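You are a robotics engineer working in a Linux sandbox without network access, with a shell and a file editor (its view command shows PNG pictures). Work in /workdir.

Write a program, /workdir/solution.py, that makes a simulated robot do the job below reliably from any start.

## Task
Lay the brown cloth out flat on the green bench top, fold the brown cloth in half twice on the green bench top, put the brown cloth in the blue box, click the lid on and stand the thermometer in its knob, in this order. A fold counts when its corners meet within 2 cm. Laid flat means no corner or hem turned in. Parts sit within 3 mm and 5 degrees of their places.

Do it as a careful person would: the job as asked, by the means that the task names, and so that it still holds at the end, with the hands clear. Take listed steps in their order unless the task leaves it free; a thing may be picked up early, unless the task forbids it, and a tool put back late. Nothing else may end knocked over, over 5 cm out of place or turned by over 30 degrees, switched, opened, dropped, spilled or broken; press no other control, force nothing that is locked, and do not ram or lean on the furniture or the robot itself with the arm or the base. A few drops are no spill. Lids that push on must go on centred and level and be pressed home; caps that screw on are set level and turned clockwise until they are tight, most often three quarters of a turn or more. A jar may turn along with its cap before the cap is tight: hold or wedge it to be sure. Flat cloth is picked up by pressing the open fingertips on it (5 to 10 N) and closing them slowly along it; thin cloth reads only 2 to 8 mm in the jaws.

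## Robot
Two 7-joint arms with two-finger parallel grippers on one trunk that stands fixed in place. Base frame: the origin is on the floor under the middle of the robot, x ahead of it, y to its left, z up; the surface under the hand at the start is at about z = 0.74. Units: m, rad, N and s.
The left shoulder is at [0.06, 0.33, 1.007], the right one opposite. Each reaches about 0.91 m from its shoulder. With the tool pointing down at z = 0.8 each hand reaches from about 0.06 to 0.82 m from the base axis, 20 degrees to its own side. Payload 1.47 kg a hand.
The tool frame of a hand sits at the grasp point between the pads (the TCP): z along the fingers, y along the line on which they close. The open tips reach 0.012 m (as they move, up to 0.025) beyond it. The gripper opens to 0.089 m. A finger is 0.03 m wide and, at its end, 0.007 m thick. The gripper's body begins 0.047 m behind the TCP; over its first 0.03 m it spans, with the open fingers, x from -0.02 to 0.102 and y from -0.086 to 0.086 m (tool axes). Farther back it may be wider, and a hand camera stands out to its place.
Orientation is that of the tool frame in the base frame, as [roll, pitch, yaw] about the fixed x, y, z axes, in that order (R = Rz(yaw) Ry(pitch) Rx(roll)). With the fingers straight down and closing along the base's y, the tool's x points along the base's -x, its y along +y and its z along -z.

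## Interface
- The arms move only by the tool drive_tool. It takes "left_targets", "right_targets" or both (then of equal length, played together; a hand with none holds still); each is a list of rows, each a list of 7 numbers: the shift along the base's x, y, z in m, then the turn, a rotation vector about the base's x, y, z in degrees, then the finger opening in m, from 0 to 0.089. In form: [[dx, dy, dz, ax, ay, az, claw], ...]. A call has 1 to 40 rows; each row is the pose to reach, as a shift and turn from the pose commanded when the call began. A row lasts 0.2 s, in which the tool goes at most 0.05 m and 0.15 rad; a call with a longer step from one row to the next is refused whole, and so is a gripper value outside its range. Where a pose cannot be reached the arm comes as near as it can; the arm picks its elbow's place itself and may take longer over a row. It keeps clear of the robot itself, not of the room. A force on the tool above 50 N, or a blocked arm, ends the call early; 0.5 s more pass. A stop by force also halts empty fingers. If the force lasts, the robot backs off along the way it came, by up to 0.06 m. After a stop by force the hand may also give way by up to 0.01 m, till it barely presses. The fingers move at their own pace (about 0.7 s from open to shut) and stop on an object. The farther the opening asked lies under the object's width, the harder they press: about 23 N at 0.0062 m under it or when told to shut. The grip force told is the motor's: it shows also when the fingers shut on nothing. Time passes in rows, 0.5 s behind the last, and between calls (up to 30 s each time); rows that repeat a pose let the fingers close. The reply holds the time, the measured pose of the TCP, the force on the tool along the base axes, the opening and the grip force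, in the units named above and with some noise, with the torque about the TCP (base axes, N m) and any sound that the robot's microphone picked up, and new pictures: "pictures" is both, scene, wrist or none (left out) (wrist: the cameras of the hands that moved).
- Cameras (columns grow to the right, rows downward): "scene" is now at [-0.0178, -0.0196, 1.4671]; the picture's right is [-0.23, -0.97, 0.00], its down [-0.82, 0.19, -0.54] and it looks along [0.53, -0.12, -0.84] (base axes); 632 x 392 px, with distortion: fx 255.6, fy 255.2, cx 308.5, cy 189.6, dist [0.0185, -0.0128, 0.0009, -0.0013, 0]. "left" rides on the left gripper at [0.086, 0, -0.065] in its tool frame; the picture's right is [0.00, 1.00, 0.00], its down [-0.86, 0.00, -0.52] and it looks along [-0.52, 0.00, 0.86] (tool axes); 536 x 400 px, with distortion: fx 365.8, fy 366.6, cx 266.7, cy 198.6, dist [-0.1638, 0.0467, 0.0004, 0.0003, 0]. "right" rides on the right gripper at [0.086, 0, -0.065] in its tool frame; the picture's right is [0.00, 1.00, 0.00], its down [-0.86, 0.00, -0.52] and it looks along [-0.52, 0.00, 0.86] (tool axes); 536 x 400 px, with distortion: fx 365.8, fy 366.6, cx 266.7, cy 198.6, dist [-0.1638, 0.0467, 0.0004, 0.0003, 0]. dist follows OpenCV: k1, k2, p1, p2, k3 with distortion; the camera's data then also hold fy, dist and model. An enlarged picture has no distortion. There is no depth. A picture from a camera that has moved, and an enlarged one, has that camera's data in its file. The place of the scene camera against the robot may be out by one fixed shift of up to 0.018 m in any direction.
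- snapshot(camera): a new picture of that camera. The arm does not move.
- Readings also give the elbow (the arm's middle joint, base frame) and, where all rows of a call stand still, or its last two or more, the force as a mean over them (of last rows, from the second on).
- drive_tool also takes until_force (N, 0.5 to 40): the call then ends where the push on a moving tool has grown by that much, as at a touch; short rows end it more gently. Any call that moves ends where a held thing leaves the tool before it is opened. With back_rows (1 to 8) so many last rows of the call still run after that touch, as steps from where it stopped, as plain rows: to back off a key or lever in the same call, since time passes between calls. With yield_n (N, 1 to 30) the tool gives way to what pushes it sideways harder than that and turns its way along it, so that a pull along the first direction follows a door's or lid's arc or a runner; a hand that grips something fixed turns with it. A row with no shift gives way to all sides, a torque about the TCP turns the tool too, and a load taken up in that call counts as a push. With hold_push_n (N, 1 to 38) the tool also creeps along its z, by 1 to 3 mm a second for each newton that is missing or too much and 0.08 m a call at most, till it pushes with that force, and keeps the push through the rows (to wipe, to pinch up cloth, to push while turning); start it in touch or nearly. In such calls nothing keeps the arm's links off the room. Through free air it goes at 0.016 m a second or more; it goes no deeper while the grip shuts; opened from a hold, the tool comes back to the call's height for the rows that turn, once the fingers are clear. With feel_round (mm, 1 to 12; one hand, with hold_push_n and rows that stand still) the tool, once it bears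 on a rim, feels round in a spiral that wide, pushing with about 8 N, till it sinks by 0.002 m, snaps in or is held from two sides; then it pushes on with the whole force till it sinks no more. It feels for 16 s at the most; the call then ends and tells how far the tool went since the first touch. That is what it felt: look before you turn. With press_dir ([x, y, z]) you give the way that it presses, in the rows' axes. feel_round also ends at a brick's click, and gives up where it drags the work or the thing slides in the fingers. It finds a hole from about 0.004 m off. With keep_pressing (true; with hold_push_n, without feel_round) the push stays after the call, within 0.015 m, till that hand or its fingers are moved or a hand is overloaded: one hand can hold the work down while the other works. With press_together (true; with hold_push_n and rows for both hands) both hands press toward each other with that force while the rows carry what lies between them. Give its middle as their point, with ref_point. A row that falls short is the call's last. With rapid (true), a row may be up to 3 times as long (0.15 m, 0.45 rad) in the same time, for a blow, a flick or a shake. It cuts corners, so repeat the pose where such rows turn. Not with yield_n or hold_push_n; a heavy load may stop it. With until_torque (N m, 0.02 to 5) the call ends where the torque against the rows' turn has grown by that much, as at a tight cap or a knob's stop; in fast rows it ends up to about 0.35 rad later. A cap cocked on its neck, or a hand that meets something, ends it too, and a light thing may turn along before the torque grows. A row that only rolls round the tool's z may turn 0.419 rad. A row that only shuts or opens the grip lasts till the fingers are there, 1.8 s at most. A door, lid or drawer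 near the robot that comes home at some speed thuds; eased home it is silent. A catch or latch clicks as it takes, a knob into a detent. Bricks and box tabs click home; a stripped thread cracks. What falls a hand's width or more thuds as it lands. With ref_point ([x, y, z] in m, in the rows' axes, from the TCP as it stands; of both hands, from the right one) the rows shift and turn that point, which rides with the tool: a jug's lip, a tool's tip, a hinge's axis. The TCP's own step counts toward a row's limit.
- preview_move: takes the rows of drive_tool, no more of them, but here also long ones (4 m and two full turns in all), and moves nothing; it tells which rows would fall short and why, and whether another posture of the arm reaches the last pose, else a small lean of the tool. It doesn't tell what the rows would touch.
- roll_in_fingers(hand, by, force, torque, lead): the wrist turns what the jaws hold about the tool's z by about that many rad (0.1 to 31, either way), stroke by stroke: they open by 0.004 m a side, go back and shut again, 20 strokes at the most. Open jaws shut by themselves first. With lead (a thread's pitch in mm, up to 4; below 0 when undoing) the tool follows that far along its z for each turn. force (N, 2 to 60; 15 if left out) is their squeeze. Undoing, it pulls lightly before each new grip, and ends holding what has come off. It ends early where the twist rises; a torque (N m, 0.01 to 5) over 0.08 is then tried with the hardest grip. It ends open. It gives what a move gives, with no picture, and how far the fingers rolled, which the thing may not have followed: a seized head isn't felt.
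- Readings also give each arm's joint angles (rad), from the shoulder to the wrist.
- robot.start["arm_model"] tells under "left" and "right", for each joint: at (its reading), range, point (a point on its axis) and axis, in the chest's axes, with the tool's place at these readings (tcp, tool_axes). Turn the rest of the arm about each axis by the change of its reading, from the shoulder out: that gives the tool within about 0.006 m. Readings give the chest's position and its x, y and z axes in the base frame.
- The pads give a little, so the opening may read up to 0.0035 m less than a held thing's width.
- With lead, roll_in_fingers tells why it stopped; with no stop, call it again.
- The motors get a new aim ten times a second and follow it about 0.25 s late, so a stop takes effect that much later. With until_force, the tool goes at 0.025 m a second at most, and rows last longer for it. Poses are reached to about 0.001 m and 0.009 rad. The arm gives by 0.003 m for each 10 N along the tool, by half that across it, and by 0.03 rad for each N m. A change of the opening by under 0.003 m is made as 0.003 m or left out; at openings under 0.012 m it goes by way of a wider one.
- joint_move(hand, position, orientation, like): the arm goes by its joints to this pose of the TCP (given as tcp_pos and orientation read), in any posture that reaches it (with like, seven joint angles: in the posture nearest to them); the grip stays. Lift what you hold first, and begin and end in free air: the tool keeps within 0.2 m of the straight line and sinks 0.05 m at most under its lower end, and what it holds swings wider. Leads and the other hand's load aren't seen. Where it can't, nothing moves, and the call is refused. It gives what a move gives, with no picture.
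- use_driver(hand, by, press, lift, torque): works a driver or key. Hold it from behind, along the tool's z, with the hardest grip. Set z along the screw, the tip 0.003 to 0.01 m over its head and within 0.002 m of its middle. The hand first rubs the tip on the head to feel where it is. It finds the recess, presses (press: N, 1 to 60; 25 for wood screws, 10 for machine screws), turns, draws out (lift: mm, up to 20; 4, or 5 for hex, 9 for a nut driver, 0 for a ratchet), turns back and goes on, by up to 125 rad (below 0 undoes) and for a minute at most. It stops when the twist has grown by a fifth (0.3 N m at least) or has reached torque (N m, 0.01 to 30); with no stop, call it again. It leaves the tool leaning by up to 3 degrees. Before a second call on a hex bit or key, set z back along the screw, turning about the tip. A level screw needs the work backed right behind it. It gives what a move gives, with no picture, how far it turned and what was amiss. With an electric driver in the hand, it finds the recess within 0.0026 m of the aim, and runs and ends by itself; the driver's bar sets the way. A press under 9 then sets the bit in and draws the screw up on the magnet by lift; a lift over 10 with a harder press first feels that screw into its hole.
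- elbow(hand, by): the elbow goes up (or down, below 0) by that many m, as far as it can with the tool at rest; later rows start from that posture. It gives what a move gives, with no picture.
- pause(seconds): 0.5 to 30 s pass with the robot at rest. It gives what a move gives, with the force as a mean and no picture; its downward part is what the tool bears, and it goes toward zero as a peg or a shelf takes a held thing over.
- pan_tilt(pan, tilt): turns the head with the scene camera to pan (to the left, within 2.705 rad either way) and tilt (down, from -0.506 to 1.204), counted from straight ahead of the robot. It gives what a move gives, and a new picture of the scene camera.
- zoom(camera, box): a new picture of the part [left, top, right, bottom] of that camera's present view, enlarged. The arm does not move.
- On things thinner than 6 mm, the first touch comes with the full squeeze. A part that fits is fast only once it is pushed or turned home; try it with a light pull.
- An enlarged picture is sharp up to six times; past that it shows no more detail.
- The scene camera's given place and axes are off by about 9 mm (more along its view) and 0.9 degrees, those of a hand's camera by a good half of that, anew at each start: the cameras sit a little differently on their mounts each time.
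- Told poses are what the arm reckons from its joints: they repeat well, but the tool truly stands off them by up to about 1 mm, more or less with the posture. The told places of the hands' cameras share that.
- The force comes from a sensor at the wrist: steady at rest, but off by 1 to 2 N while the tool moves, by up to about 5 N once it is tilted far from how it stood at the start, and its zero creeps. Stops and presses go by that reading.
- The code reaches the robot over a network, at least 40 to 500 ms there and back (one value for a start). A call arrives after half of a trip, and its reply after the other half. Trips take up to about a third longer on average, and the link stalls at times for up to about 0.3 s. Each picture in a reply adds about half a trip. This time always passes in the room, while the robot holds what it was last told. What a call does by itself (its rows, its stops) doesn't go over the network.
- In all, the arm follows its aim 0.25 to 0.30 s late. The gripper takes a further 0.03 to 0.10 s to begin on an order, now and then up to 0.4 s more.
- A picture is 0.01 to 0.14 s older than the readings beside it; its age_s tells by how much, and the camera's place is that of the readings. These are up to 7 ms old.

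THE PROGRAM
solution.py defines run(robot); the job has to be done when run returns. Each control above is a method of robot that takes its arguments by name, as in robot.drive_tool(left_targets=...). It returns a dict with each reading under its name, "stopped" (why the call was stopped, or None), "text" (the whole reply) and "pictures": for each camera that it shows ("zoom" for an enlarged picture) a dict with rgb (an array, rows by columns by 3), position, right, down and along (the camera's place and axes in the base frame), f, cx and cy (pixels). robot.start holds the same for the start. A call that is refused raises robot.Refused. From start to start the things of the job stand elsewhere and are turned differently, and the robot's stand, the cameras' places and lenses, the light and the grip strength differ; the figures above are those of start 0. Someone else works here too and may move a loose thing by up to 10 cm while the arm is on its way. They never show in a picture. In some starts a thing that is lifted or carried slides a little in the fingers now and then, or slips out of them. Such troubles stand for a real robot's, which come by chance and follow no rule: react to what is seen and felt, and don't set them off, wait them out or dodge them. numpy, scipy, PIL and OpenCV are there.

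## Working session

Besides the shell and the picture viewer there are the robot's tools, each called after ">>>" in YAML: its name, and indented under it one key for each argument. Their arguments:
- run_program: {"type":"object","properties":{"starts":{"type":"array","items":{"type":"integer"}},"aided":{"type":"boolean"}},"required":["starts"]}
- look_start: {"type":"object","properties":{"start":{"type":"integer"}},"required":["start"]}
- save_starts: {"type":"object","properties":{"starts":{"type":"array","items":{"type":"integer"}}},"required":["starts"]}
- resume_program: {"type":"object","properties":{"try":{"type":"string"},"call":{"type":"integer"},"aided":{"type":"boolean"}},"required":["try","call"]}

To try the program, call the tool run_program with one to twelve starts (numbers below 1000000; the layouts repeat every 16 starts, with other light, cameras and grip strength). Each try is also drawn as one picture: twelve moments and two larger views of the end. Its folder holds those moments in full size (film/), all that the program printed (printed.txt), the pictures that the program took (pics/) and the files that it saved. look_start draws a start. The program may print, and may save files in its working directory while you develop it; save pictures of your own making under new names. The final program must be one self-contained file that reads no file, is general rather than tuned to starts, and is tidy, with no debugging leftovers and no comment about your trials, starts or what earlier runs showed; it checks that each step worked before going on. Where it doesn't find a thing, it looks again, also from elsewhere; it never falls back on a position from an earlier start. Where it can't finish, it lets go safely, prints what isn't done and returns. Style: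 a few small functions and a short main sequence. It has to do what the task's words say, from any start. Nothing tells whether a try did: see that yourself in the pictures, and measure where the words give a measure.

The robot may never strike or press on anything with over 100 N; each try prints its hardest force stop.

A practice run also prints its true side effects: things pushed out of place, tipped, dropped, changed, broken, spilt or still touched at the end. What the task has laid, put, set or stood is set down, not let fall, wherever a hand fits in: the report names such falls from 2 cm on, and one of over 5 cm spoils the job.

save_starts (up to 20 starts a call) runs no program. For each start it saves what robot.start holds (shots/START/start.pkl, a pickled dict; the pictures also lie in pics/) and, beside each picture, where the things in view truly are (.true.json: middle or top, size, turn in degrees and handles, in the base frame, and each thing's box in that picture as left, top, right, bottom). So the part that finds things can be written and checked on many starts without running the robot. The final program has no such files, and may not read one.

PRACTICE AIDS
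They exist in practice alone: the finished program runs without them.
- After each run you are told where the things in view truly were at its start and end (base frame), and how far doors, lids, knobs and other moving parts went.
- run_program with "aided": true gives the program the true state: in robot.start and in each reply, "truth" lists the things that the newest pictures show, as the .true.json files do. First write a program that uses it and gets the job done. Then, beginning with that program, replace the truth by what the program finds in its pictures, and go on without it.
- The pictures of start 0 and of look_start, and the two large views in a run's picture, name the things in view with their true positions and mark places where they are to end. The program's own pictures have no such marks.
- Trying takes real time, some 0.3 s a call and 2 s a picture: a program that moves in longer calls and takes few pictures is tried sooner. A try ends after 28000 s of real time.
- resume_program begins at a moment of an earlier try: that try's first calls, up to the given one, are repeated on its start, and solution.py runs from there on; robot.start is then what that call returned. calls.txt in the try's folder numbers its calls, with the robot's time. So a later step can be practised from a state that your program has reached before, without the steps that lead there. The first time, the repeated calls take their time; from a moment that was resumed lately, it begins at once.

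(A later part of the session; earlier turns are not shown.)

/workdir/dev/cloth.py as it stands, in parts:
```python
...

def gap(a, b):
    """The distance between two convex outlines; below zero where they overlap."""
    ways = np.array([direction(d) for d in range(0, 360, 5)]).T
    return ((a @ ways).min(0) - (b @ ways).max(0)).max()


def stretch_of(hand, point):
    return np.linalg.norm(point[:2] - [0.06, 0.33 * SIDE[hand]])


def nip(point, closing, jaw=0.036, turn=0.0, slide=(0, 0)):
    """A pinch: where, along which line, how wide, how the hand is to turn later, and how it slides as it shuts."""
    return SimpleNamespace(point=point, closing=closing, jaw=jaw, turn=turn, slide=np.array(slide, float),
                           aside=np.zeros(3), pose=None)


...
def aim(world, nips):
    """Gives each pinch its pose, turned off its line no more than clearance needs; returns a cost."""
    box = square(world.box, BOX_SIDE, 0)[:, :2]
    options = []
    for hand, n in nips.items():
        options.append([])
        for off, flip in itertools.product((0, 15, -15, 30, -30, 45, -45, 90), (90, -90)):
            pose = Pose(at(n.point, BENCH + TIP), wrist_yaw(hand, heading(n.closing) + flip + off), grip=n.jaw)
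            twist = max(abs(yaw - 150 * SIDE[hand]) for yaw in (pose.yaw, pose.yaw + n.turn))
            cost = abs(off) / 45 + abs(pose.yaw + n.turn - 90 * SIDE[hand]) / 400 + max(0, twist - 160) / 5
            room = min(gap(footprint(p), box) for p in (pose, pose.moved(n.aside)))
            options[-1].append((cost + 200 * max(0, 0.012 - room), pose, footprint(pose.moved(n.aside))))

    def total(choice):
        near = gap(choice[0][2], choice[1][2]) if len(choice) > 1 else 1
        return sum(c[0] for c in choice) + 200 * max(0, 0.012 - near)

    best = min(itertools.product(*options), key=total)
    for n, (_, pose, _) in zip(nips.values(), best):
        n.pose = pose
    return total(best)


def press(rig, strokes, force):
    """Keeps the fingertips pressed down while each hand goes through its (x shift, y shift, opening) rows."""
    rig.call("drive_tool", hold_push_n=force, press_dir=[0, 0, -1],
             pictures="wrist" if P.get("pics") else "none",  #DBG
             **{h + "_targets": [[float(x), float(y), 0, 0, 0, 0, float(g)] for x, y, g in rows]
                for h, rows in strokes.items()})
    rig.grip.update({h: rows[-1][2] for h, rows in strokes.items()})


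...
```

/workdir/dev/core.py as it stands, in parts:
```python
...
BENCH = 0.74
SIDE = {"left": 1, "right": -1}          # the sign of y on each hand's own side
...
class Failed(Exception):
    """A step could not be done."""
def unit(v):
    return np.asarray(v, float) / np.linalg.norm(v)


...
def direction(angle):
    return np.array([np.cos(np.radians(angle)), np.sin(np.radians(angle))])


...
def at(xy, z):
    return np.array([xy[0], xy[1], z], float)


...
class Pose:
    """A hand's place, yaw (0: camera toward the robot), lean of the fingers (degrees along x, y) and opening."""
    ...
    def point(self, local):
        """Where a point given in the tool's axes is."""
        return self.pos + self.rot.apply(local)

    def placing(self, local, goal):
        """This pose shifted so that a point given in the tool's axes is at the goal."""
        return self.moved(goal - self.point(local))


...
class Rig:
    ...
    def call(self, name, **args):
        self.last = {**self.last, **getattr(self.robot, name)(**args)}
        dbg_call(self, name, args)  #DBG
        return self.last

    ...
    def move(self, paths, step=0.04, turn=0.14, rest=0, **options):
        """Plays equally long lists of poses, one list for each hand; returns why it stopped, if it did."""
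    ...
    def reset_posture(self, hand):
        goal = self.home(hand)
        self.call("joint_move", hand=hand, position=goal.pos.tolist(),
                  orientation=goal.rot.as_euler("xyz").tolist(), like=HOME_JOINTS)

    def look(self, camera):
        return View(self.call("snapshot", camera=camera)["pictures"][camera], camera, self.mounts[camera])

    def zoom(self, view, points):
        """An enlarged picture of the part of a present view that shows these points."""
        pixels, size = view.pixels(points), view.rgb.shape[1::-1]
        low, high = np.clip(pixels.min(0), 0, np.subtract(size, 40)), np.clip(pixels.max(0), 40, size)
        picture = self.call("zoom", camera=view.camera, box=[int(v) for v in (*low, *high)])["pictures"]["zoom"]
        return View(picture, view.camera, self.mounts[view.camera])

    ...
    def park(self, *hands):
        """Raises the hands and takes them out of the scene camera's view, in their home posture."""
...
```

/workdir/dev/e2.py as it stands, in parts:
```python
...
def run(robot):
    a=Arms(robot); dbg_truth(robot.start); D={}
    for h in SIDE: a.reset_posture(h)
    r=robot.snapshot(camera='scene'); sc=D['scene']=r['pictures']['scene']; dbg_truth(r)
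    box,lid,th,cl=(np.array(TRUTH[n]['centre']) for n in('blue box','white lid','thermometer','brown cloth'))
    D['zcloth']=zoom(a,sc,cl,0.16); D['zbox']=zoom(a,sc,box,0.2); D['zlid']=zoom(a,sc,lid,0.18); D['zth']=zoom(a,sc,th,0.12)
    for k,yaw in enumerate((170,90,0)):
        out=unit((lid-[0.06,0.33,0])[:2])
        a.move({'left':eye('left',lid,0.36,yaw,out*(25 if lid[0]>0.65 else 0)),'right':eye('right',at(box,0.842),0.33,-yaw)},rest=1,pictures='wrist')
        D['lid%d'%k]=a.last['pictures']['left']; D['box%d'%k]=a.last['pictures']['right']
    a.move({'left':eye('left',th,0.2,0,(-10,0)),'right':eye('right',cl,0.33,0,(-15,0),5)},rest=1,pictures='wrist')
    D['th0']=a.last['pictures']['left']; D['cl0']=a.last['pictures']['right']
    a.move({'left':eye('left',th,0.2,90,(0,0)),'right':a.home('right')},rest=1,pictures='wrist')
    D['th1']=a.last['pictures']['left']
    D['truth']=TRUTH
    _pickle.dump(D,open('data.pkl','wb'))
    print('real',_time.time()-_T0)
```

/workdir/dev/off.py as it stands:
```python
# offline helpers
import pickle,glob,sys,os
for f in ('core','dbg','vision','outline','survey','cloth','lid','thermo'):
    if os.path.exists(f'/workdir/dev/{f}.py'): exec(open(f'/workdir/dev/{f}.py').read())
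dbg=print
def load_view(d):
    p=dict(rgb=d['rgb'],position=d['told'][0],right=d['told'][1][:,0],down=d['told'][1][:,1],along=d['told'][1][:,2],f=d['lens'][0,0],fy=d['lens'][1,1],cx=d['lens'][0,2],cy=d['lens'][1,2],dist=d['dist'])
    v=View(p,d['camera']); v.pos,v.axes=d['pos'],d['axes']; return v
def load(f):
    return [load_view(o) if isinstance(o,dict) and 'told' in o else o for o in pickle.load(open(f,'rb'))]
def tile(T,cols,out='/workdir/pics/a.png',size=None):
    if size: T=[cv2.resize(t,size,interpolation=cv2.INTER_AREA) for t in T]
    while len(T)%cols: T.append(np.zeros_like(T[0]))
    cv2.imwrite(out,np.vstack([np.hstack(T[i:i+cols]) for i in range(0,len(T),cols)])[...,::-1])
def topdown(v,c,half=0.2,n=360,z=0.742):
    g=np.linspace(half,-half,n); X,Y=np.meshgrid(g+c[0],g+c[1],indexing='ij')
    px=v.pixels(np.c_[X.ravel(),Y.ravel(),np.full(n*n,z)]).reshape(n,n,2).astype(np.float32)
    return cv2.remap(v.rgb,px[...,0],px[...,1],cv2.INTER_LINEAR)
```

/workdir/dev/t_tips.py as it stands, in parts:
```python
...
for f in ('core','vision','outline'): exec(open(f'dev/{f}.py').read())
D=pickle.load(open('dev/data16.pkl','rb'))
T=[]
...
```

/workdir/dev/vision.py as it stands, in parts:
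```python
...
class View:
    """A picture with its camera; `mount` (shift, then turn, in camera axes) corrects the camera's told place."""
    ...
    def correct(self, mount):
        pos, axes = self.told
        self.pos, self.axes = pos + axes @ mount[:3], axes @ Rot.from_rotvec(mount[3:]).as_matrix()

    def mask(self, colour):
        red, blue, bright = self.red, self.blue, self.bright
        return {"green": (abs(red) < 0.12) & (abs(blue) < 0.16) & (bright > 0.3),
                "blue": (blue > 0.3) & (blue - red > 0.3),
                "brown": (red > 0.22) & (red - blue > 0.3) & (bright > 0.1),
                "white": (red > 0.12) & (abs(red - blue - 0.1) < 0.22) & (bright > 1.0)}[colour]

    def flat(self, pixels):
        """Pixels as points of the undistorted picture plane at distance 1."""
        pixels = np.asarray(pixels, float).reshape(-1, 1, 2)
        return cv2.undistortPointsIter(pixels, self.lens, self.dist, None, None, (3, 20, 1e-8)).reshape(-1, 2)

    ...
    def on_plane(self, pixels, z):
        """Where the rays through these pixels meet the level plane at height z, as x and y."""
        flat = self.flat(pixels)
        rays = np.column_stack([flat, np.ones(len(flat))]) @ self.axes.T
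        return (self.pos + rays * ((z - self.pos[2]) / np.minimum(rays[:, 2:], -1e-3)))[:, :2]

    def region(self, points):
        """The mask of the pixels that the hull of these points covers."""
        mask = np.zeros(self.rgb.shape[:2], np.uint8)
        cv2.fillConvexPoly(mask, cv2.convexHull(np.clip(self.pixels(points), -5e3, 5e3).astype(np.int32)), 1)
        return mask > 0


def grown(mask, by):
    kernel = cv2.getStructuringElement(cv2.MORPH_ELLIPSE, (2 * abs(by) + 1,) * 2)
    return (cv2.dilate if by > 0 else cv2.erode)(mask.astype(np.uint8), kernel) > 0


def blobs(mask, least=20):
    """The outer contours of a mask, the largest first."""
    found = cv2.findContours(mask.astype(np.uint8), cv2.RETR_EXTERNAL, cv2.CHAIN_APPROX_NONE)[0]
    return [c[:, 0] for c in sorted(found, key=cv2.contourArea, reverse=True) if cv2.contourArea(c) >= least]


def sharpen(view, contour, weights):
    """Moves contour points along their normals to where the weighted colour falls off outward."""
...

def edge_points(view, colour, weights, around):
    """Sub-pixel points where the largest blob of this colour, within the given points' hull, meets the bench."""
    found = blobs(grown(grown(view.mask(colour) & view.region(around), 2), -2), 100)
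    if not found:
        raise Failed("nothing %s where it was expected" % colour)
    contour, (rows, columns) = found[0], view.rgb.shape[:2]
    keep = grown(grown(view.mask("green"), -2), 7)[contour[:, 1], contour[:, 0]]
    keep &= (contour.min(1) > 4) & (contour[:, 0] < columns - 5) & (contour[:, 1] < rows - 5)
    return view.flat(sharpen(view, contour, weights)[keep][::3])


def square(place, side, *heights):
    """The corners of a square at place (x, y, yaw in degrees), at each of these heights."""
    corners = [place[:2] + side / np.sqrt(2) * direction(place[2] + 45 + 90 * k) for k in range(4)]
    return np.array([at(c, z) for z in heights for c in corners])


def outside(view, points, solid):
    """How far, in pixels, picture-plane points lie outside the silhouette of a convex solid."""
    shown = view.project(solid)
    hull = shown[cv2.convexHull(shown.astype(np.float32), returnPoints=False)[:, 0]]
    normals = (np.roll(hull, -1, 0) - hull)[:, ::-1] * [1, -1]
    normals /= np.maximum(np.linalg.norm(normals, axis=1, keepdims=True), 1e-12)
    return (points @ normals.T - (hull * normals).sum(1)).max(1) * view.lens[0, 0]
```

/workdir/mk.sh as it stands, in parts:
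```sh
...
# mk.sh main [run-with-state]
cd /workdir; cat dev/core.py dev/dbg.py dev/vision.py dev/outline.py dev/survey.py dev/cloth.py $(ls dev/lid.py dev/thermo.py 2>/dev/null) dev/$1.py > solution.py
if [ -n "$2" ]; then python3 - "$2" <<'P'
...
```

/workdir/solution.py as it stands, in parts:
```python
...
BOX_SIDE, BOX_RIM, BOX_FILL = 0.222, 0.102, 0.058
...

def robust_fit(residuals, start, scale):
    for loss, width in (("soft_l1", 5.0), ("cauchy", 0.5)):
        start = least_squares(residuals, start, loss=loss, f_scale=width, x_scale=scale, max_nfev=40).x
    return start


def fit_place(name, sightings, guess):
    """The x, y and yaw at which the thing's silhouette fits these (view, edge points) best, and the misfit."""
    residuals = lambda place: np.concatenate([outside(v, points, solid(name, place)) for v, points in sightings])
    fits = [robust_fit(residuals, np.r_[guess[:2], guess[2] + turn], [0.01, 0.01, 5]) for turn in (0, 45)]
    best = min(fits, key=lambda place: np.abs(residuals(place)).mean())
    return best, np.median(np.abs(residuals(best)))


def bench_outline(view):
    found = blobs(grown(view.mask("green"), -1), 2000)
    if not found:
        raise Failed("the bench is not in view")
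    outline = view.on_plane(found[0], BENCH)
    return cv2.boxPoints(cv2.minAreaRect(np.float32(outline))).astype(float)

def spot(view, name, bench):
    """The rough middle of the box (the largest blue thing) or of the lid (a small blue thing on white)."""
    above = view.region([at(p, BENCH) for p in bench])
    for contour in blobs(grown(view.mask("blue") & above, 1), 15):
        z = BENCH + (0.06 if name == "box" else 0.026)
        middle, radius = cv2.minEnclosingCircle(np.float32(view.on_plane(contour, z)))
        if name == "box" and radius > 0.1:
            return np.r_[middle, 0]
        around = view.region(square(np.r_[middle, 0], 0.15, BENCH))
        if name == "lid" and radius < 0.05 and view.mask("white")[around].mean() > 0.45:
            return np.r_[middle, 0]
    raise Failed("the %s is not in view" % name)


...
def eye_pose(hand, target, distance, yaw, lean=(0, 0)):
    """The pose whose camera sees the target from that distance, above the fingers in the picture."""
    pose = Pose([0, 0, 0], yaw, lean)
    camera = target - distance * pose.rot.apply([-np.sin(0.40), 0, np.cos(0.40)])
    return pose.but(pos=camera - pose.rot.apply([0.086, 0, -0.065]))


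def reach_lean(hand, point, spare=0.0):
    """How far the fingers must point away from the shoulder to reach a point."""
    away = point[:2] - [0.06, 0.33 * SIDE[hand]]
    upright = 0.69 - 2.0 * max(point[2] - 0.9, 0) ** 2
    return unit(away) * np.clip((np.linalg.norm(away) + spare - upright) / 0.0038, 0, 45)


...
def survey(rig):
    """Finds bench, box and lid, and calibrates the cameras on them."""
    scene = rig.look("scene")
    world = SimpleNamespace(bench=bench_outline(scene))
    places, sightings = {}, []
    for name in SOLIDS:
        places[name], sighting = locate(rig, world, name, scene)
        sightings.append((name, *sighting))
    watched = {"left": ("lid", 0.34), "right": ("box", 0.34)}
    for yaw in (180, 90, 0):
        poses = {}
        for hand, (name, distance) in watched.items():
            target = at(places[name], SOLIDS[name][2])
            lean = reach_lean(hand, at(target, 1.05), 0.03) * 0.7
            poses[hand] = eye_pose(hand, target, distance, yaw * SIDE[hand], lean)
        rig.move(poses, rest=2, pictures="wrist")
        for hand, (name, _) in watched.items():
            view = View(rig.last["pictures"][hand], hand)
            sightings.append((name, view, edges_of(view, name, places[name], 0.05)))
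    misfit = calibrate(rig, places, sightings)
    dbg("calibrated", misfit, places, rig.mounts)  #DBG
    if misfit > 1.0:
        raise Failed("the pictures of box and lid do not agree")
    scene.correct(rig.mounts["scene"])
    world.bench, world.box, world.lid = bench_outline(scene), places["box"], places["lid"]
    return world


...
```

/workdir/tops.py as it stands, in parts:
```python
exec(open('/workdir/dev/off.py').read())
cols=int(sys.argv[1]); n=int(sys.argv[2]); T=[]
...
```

View /workdir/pics/a.png

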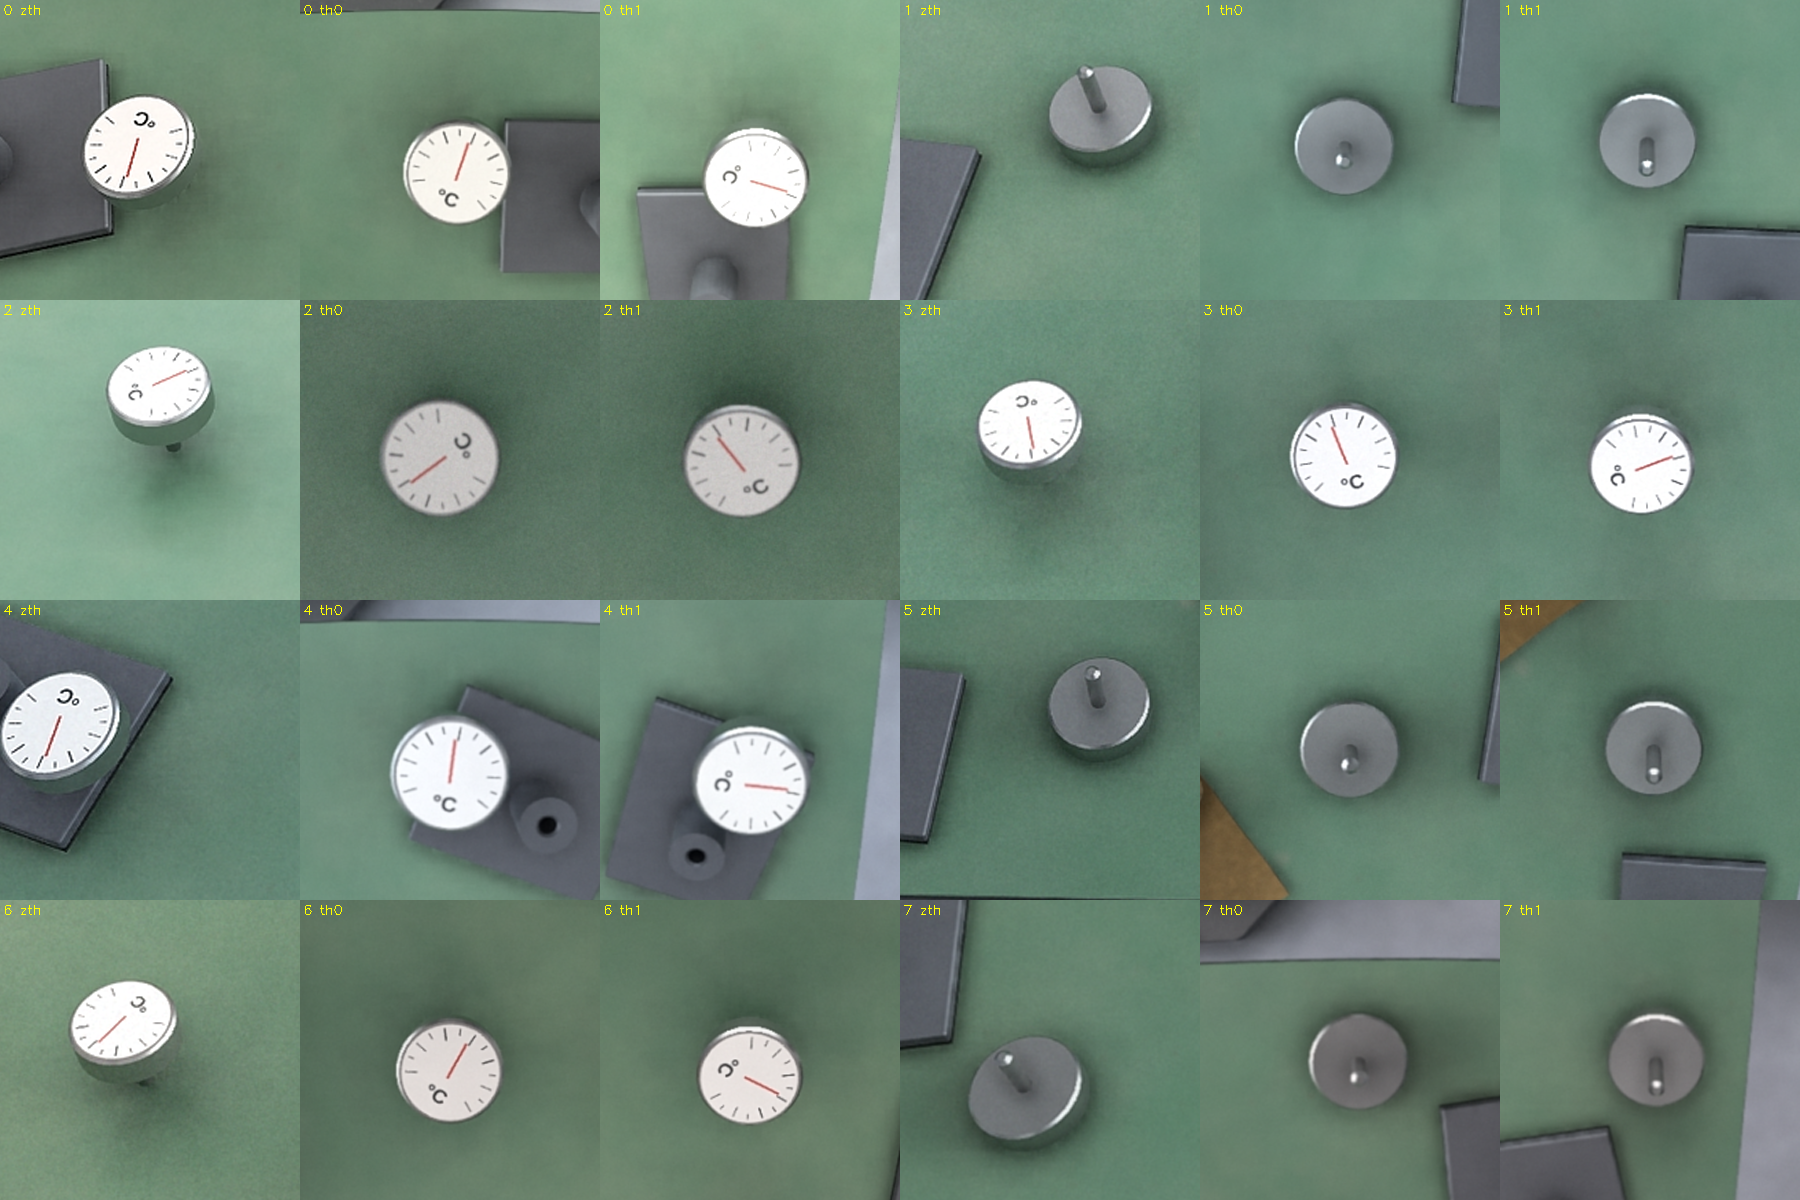

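View /workdir/pics/b.png

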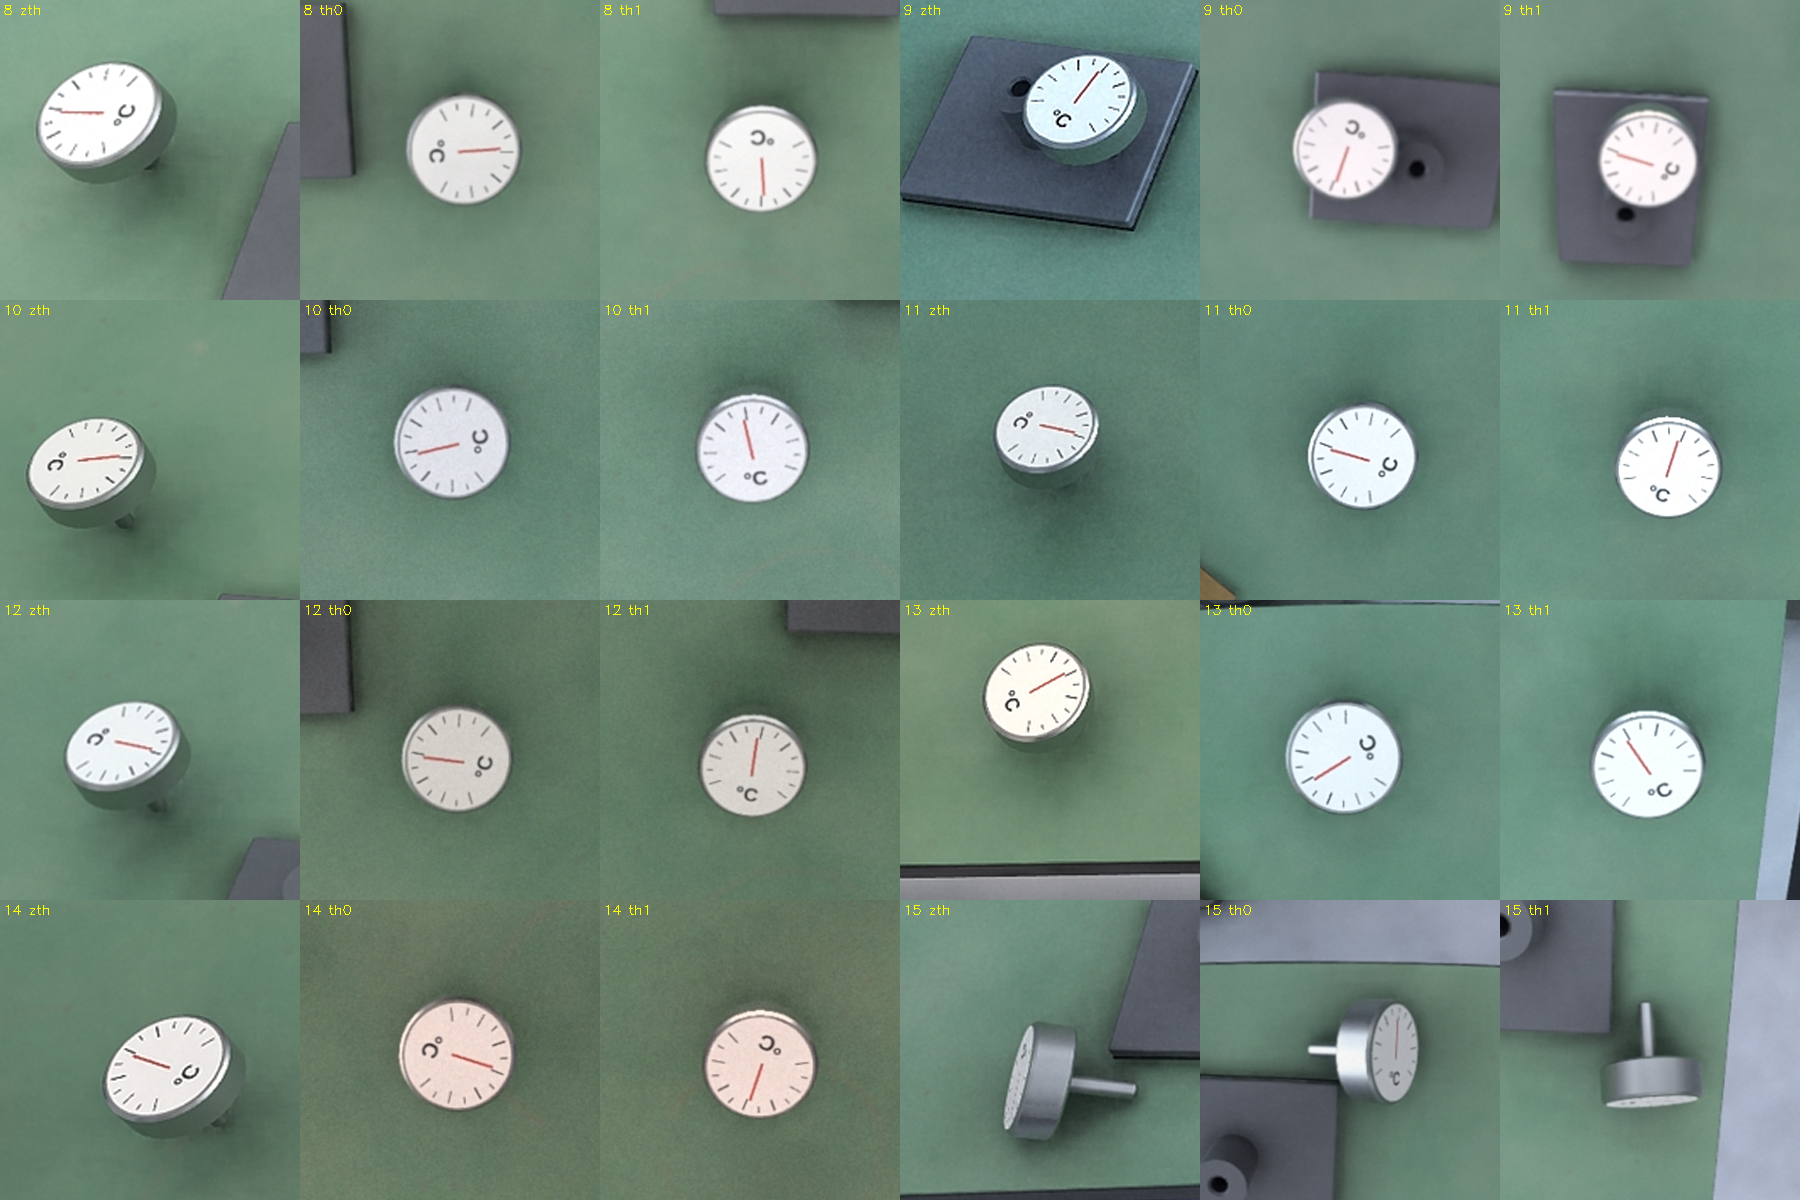

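```bash
cd /workdir && cp -r dev /tmp/dev_bak1 && python3 - <<'E'
import re
s=open('dev/vision.py').read()
old=s[s.index('def edge_points'):s.index('def outside')]
new='''def largest(mask, least, name):
    """The contour of the mask's largest blob, small gaps closed."""
    found = blobs(grown(grown(mask, 2), -2), least)
    if not found:
        raise Failed("the %s is not where it was looked for" % name)
    return found[0]


def edge_points(view, contour, weights, beside=None):
    """The contour's sub-pixel points in the picture plane, where it lies next to the colour `beside`."""
    rows, columns = view.rgb.shape[:2]
    keep = (contour.min(1) > 4) & (contour[:, 0] < columns - 5) & (contour[:, 1] < rows - 5)
    if beside:
        keep &= grown(grown(view.mask(beside), -2), 7)[contour[:, 1], contour[:, 0]]
    if keep.sum() < 30:
        raise Failed("too little of an outline shows")
    return view.flat(sharpen(view, contour, weights)[keep][::3])


def slab(place, size, *heights):
    """The corners of a rectangle or square at place (x, y, yaw in degrees), at each of these heights."""
    half = np.array([direction(place[2]), direction(place[2] + 90)]) * np.reshape(size, (-1, 1)) / 2
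    return np.array([at(place[:2] + np.dot(signs, half), z) for z in heights
                     for signs in ((1, 1), (-1, 1), (-1, -1), (1, -1))])


def rings(centre, profile, frame=Rot.identity()):
    """Points round a turned shape, given as (height along the frame's z, radius) pairs."""
    circle = direction(np.arange(0, 360, 10)).T
    return centre + frame.apply(np.vstack([np.column_stack([r * circle, np.full(36, z)]) for z, r in profile]))


'''
s=s.replace(old,new)
s+='''

def robust_fit(residuals, start, scale):
    """The values that bring most residuals near zero, and the mean misfit that is left."""
    for loss, width in (("soft_l1", 5.0), ("cauchy", 0.5)):
        start = least_squares(residuals, start, loss=loss, f_scale=width, x_scale=scale, max_nfev=40).x
    return start, np.minimum(np.abs(residuals(start)), 4).mean()


def fit_shape(shape, sightings, guess, turns=(0,)):
    """The x, y and yaw for which the silhouette of shape(place) fits these (view, edge points), and the misfit."""
    residuals = lambda place: np.concatenate([outside(view, points, shape(place)) for view, points in sightings])
    return min((robust_fit(residuals, np.r_[guess[:2], turn], [0.01, 0.01, 5]) for turn in turns), key=lambda f: f[1])


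def gap(a, b):
    """The distance between two convex outlines, seen from above; below zero where they overlap."""
    ways = direction(np.arange(0, 360, 5))
    return ((np.atleast_2d(a)[:, :2] @ ways).min(0) - (np.atleast_2d(b)[:, :2] @ ways).max(0)).max()
'''
open('dev/vision.py','w').write(s)
s=open('dev/cloth.py').read()
s=s.replace(s[s.index('def gap('):s.index('def stretch_of')],'')
s=s.replace("square(world.box, BOX_SIDE, 0)[:, :2]",'solid("box", world.box)')
open('dev/cloth.py','w').write(s)
E
cat > dev/survey.py <<'E'

# ------------------------------------------------------------------ finding the things

BOX_RIM, BOX_FILL = 0.102, 0.058
LID_PLUG, LID_PLATE, LID_HEIGHT = 0.008, 0.012, 0.04
SOLIDS = {"box": (0.222, 0, BOX_RIM), "lid": (0.23, LID_PLUG, LID_PLATE), "stand": ((0.09, 0.07), 0, 0.008)}
COLOURS = {"box": ("blue", (0, -1, 1)), "lid": ("white", (1, 0, 0)), "stand": ("dark", (0, -1, 0))}


def solid(name, place, margin=0.0, foot=BENCH):
    size, low, high = SOLIDS[name]
    return slab(place, np.add(size, 2 * margin), foot + low, foot + high)


def edges_of(view, name, place, margin):
    colour, weights = COLOURS[name]
    contour = largest(view.mask(colour) & view.region(solid(name, place, margin)), 100, name)
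    return edge_points(view, contour, weights, "green")


def fit_place(name, sightings, guess):
    place, misfit = fit_shape(lambda p: solid(name, p), sightings, guess, (0, 45, 90, 135) if name == "stand" else (0, 45))
    dbg("   FIT", name, place, "%.2f" % misfit, dbg_true(name))  #DBG
    if misfit > 2.2:
        raise Failed("the %s does not look as it should" % name)
    return place


def bench_outline(view):
    outline = view.on_plane(largest(grown(view.mask("green"), -1), 2000, "bench"), BENCH)
    return cv2.boxPoints(cv2.minAreaRect(np.float32(outline))).astype(float)


def bench_mask(view, world, near=None, within=0.0):
    """The pixels that show the bench top short of its edges, if asked only near a point."""
    step, (rows, columns) = 4, view.rgb.shape[:2]
    grid = np.mgrid[:rows:step, :columns:step]
    points = view.on_plane(grid[::-1].reshape(2, -1).T + step / 2, BENCH)
    keep = inset(world, points) > 0.012
    if near is not None:
        keep &= np.linalg.norm(points - near[:2], axis=1) < within
    return np.kron(keep.reshape(grid.shape[1:]), np.ones((step, step), bool))[:rows, :columns]


def inset(world, points):
    """How far these points lie inside the bench's edges."""
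    offsets = np.atleast_2d(points)[:, :2] - world.bench.mean(0)
    sides = world.bench[1] - world.bench[0], world.bench[2] - world.bench[1]
    return np.min([np.linalg.norm(side) / 2 - np.abs(offsets @ unit(side)) for side in sides], axis=0)


def spot(view, world, name):
    """The rough middle of the box (large and blue), the lid (a small blue thing on white) or the stand (dark)."""
    mask = view.mask("dark" if name == "stand" else "blue") & bench_mask(view, world)
    if name == "stand":
        mask = grown(mask & ~view.region(solid("box", world.box, 0.02)), -2)
    for contour in blobs(grown(mask, 1), 15):
        z = BENCH + {"box": 0.06, "lid": 0.026, "stand": 0.008}[name]
        middle, radius = cv2.minEnclosingCircle(np.float32(view.on_plane(contour, z)))
        white = view.mask("white")[view.region(slab(np.r_[middle, 0], 0.15, BENCH))].mean()
        if {"box": radius > 0.1, "lid": radius < 0.05 and white > 0.45, "stand": 0.03 < radius < 0.085}[name]:
            return np.r_[middle, 0]
    raise Failed("the %s is not in view" % name)


def search(rig, find):
    """Gives find(scene picture); where that fails, takes the hands out of the way and turns the head to look again."""
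    for pan, tilt in ((None, None), (0.0, 0.95), (0.45, 0.95), (-0.45, 0.95), (0.0, 0.7)):
        if pan is not None:
            rig.park()
            rig.call("pan_tilt", pan=pan, tilt=tilt)
        try:
            return find(rig.look("scene"))
        except Failed as trouble:
            missing = trouble
    raise missing


def locate(rig, world, name):
    """Finds the box, the lid or the stand in an enlarged scene picture, notes its place and gives the sighting."""
    def find(scene):
        guess = spot(scene, world, name)
        view = rig.zoom(scene, solid(name, guess, 0.07))
        sighting = view, edges_of(view, name, guess, 0.08 if name != "stand" else 0.03)
        setattr(world, name, fit_place(name, [sighting], guess))
        return sighting

    return search(rig, find)


def stretch_of(hand, point):
    return np.linalg.norm(point[:2] - [0.06, 0.33 * SIDE[hand]])


def reach_lean(hand, point):
    """How far the fingers must point away from the shoulder to reach a point."""
    upright = 0.69 - 2.0 * max(point[2] - 0.9, 0) ** 2
    return unit(point[:2] - [0.06, 0.33 * SIDE[hand]]) * np.clip((stretch_of(hand, point) - upright) / 0.0038, 0, 45)


def eye_pose(hand, target, distance, yaw):
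    """The pose whose camera sees the target from that distance, above the fingers in the picture."""
    pose = Pose([0, 0, 0], yaw, 0.7 * reach_lean(hand, at(target, target[2] + distance + 0.02)))
    return pose.placing([0.086 - distance * np.sin(0.4), 0, distance * np.cos(0.4) - 0.065], target)


def calibrate(rig, world, sightings):
    """Fits the three cameras' mounts together with the places of box and lid."""
    cameras, names = list(rig.mounts), ["box", "lid"]
    spread = np.concatenate([[0.012] * 6 if c == "scene" else [0.004] * 3 + [0.006] * 3 for c in cameras])

    def misfits(x):
        for name, view, points in sightings:
            view.correct(x[:18].reshape(3, 6)[cameras.index(view.camera)])
            yield outside(view, points, solid(name, x[18:].reshape(2, 3)[names.index(name)]))

    x, _ = robust_fit(lambda x: np.concatenate([*misfits(x), x[:18] / spread]),
                      np.r_[np.zeros(18), world.box, world.lid], np.r_[spread, [0.005, 0.005, 1] * 2])
    dbg("calibrated", [np.median(np.abs(m)).round(2) for m in misfits(x)], x[18:])  #DBG
    if max(np.median(np.abs(m)) for m in misfits(x)) > 1.0:
        raise Failed("the pictures of box and lid do not agree")
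    rig.mounts = dict(zip(cameras, x[:18].reshape(3, 6)))
    world.box, world.lid = x[18:].reshape(2, 3)


def survey(rig, world):
    """Finds bench, box, lid and stand, and calibrates the cameras on box and lid."""
    for hand in SIDE:
        rig.reset_posture(hand)
    world.bench = search(rig, bench_outline)
    watched = {"left": "lid", "right": "box"}
    sightings = [(name, *locate(rig, world, name)) for name in watched.values()]
    for yaw in (180, 90, 0):
        rig.move({hand: eye_pose(hand, at(getattr(world, name), BENCH + SOLIDS[name][2]), 0.34, yaw * SIDE[hand])
                  for hand, name in watched.items()}, rest=2, pictures="wrist")
        for hand, name in watched.items():
            view = View(rig.last["pictures"][hand], hand)
            sightings.append((name, view, edges_of(view, name, getattr(world, name), 0.05)))
    calibrate(rig, world, sightings)
    rig.park()
    world.bench = search(rig, bench_outline)
    locate(rig, world, "stand")
E
python3 - <<'E'
s=open('/workdir/dev/vision.py').read()
s=s.replace('''                "white":''','''                "dark": (red > 0.1) & (blue > 0.05) & (abs(red - blue) < 0.25) & (bright < 0.85),
                "white":''')
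open('/workdir/dev/vision.py','w').write(s)
s=open('/workdir/dev/cloth.py').read()
s=s.replace(s[s.index('def stretch_of'):s.index('def nip(')],'')
open('/workdir/dev/cloth.py','w').write(s)
s=open('/workdir/dev/dbg.py').read()
s+='''
def dbg_true(name):
    t=TRUTH.get({'box':'blue box','lid':'white lid','stand':'thermometer stand'}.get(name,name))
    return (t.get('centre'),t.get('yaw'),t.get('tilt')) if t else ''
'''
open('/workdir/dev/dbg.py','w').write(s)
E
cat > dev/thermo.py <<'E'

# ------------------------------------------------------------------ the thermometer

DIAL, STEM_END = 0.04, 0.033      # the dial's width; from the dial's middle to the stem's end
FACE = [(-0.007, 0.0183)]
BACK = [(0.007, 0.02), (STEM_END, 0.003)]
RESTS = {0: (STEM_END, FACE), 57: (0.0206, BACK + [(-0.007, 0.02)]),     # the stem's tilt from straight down:
         90: (0.02, BACK + [(-0.007, 0.02)]), 180: (0.007, BACK)}        # the dial's height, and what shows


def stem_frame(tilt, way):
    return Rot.from_euler("yz", [180 - tilt, way], degrees=True)


def strange(view, world, near=None, within=0.0):
    """The mask of what is on the bench besides cloth, box, lid and stand."""
    stand = np.vstack([solid("stand", world.stand, 0.004), rings(at(world.stand, BENCH), [(0.036, 0.016)])])
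    mask = bench_mask(view, world, near, within) & ~view.mask("green") & ~grown(view.mask("brown"), 2)
    for points, bright in ((stand, view.mask("white")), (solid("box", world.box, 0.012), False),
                           (solid("lid", world.lid, 0.006), False)):
        if near is None or gap(points, near) < within + 0.05:
            mask &= ~view.region(points) | bright
    return grown(grown(mask, -1), 1)


def spot_thermometer(scene, world):
    for contour in blobs(strange(scene, world), 12):
        middle, radius = cv2.minEnclosingCircle(np.float32(scene.on_plane(contour, BENCH + 0.025)))
        if 0.012 < radius < 0.05:
            return np.array(middle)
    raise Failed("the thermometer is not in view")


def hull_points(view, contour):
    hull = np.zeros(view.rgb.shape[:2], np.uint8)
    return view.flat(blobs(cv2.fillConvexPoly(hull, cv2.convexHull(contour), 1))[0][::3])


def see_thermometer(view, world, near):
    """How the thermometer rests in a hand's picture: the dial's middle, the stem's tilt and the way it points."""
    mask = strange(view, world, near, 0.07)
    whole, white = largest(mask, 400, "thermometer"), blobs(grown(grown(mask & view.mask("white"), -2), 2), 400)
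    fits = []
    for tilt, (height, profile) in RESTS.items():
        if tilt == 0 and not white:
            continue
        contour = whole if tilt else white[0]
        guess = view.on_plane(contour, BENCH + height).mean(0)
        for foot in [BENCH] + [BENCH + SOLIDS["stand"][2]] * bool(gap(guess, solid("stand", world.stand)) < 0.01):
            place, misfit = fit_shape(lambda p: rings(at(p, foot + height), profile, stem_frame(tilt, p[2])),
                                      [(view, hull_points(view, contour))], guess, range(0, 360, 90 if tilt % 180 else 360))
            fits.append(SimpleNamespace(middle=at(place, foot + height), tilt=tilt, way=place[2], misfit=misfit))
    best = min(fits, key=lambda f: f.misfit)
    dbg("   TH", best.middle, best.tilt, int(best.way), [(f.tilt, round(float(f.misfit), 2)) for f in fits], dbg_true("thermometer"))  #DBG
    if best.misfit > 2.2:
        raise Failed("the thermometer does not look as it should")
    return best
E
cat > /tmp/t_th.py <<'E'
exec(open('/workdir/dev/off.py').read())
import time
D=pickle.load(open('dev/data16.pkl','rb'))
for s,d in enumerate(D):
    TRUTH.update(d['truth']); print('==',s)
    w=SimpleNamespace(); sc=View(d['scene'],'scene'); w.bench=bench_outline(sc)
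    S=[]
    dbg=lambda *a:None
    for name,k in (('lid','zlid'),('box','zbox')):
        g=spot(sc,w,name); v=View(d[k],'scene'); p=edges_of(v,name,g,0.08); setattr(w,name,fit_place(name,[(v,p)],g)); S.append((name,v,p))
        for i in range(3):
            v=View(d[name+str(i)],'left' if name=='lid' else 'right'); S.append((name,v,edges_of(v,name,getattr(w,name),0.05)))
    rig=SimpleNamespace(mounts={c:np.zeros(6) for c in('left','right','scene')})
    calibrate(rig,w,S); sc.correct(rig.mounts['scene']); w.bench=bench_outline(sc)
    dbg=print
    try:
        g=spot(sc,w,'stand'); t=d['truth']['thermometer stand']
        print('stand',g[:2]-t['centre'][:2], end=' ')
        w.stand=fit_place('stand',[(sc,edges_of(sc,'stand',g,0.03))],g)
        p=spot_thermometer(sc,w); print('spot',p-d['truth']['thermometer']['centre'][:2])
        for k in('th0','th1'):
            t0=time.time(); see_thermometer(View(d[k],'left',rig.mounts['left']),w,p)
    except Failed as e: print('FAILED',e)
print(time.time()-t0)
E
python3 /tmp/t_th.py
```

```text
== 0
stand [-0.0015 -0.0004]    FIT stand [ 0.3291  0.2267 90.3984] 0.39 ([0.33, 0.225, 0.758], -90.0, 0)
spot [0.0057 0.0031]
   TH [0.3137 0.1588 0.7606] 57 18 [(0, 1.95), (57, 1.86), (90, 2.89), (180, 2.62)] ([0.311, 0.16, 0.76], 68.0, 0)
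   TH [0.3116 0.1666 0.7606] 57 78 [(0, 1.6), (57, 0.85), (90, 2.33), (180, 2.63), (180, 2.34)] ([0.311, 0.16, 0.76], 68.0, 0)
== 1
stand [-0.0028 -0.0022]    FIT stand [ 0.3836  0.3724 85.9891] 0.21 ([0.386, 0.375, 0.758], -94.0, 0)
spot [-0.0099 -0.0054]
   TH [0.4324 0.2805 0.747 ] 180 1 [(57, 2.11), (90, 2.5), (180, 0.53)] ([0.434, 0.282, 0.76], -84.0, 180)
   TH [0.4344 0.2794 0.747 ] 180 0 [(57, 2.3), (90, 2.36), (180, 0.53)] ([0.434, 0.282, 0.76], -84.0, 180)
== 2
stand [-0.0043 -0.0027]    FIT stand [ 0.4274  0.3722 90.382 ] 0.12 ([0.43, 0.375, 0.758], -90.0, 0)
spot [0.1536 0.3477]
FAILED the thermometer is not where it was looked for
== 3
stand [-0.0017  0.0009]    FIT stand [ 0.3783  0.378  89.8125] 0.27 ([0.38, 0.375, 0.758], -90.0, 0)
spot [0.007  0.0054]
   TH [0.4201 0.2157 0.773 ] 0 32 [(0, 1.9), (57, 2.15), (90, 2.82), (180, 2.77)] ([0.421, 0.217, 0.76], 108.0, 0)
   TH [0.4221 0.2227 0.7606] 57 87 [(0, 2.02), (57, 1.19), (90, 2.51), (180, 2.64)] ([0.421, 0.217, 0.76], 108.0, 0)
== 4Traceback (most recent call last):
  File "/tmp/t_th.py", line 10, in <module>
    g=spot(sc,w,name); v=View(d[k],'scene'); p=edges_of(v,name,g,0.08); setattr(w,name,fit_place(name,[(v,p)],g)); S.append((name,v,p))
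                                                                                       ~~~~~~~~~^^^^^^^^^^^^^^^^
  File "<string>", line 25, in fit_place
Failed: the box does not look as it should
```

```bash
cd /workdir && cat > /tmp/t_th2.py <<'E'
exec(open('/workdir/dev/off.py').read())
D=pickle.load(open('dev/data16.pkl','rb'))
T=[]
for s,d in enumerate(D):
    TRUTH.update(d['truth']); t=d['truth']
    L=np.r_[t['white lid']['centre'][:2],t['white lid']['yaw']]; Bx=np.r_[t['blue box']['centre'][:2],t['blue box']['yaw']]
    o=[]
    for name,k,g in (('lid','zlid',L),('box','zbox',Bx)):
        v=View(d[k],'scene'); p=edges_of(v,name,g,0.08); o.append(fit_shape(lambda p: solid(name,p),[(v,p)],g,(0,45))[1])
    th=t['thermometer']
    if th['tilt']==0:
      for k in('th0','th1'):
        v=View(d[k],'left'); m=v.mask('white')&v.region(slab(np.r_[th['centre'][:2],0],0.08,0.77)); c=blobs(grown(grown(m,-2),2),400)[0]
        P=v.on_plane(c,th['foot_top_z'][1]); o.append(cv2.minEnclosingCircle(np.float32(P*1000))[1])
        im=v.rgb.copy(); im[c[:,1],c[:,0]]=(255,0,0); x,y=c.mean(0).astype(int); T.append(cv2.resize(im[y-60:y+60,x-60:x+60],(300,300),interpolation=cv2.INTER_NEAREST))
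    print(s,np.round(o,2))
T=T[:18]
for s in (2,4): T+= [cv2.resize(D[s][k]['rgb'],(300,300)) for k in ('scene','zbox','zlid')]
tile(T,6)
E
python3 /tmp/t_th2.py
```

```text
0 [ 0.16  0.78 19.46 19.8 ]
1 [0.46 0.45]
2 [ 0.76  1.85 21.14 21.79]
3 [ 1.75  1.71 19.33 19.47]
4 [ 2.13  2.37 21.41 21.86]
5 [0.45 1.66]
6 [ 1.07  0.48 19.24 19.76]
7 [0.41 0.44]
8 [ 1.73  0.44 20.05 20.44]
9 [ 0.29  0.7  18.38 18.47]
10 [ 2.16  1.99 20.27 20.6 ]
11 [ 2.15  2.18 19.59 19.81]
12 [ 0.55  0.72 19.67 19.94]
13 [ 1.7   1.2  20.7  21.07]
14 [ 0.7   0.33 20.74 21.02]
15 [1.93 1.29]
```

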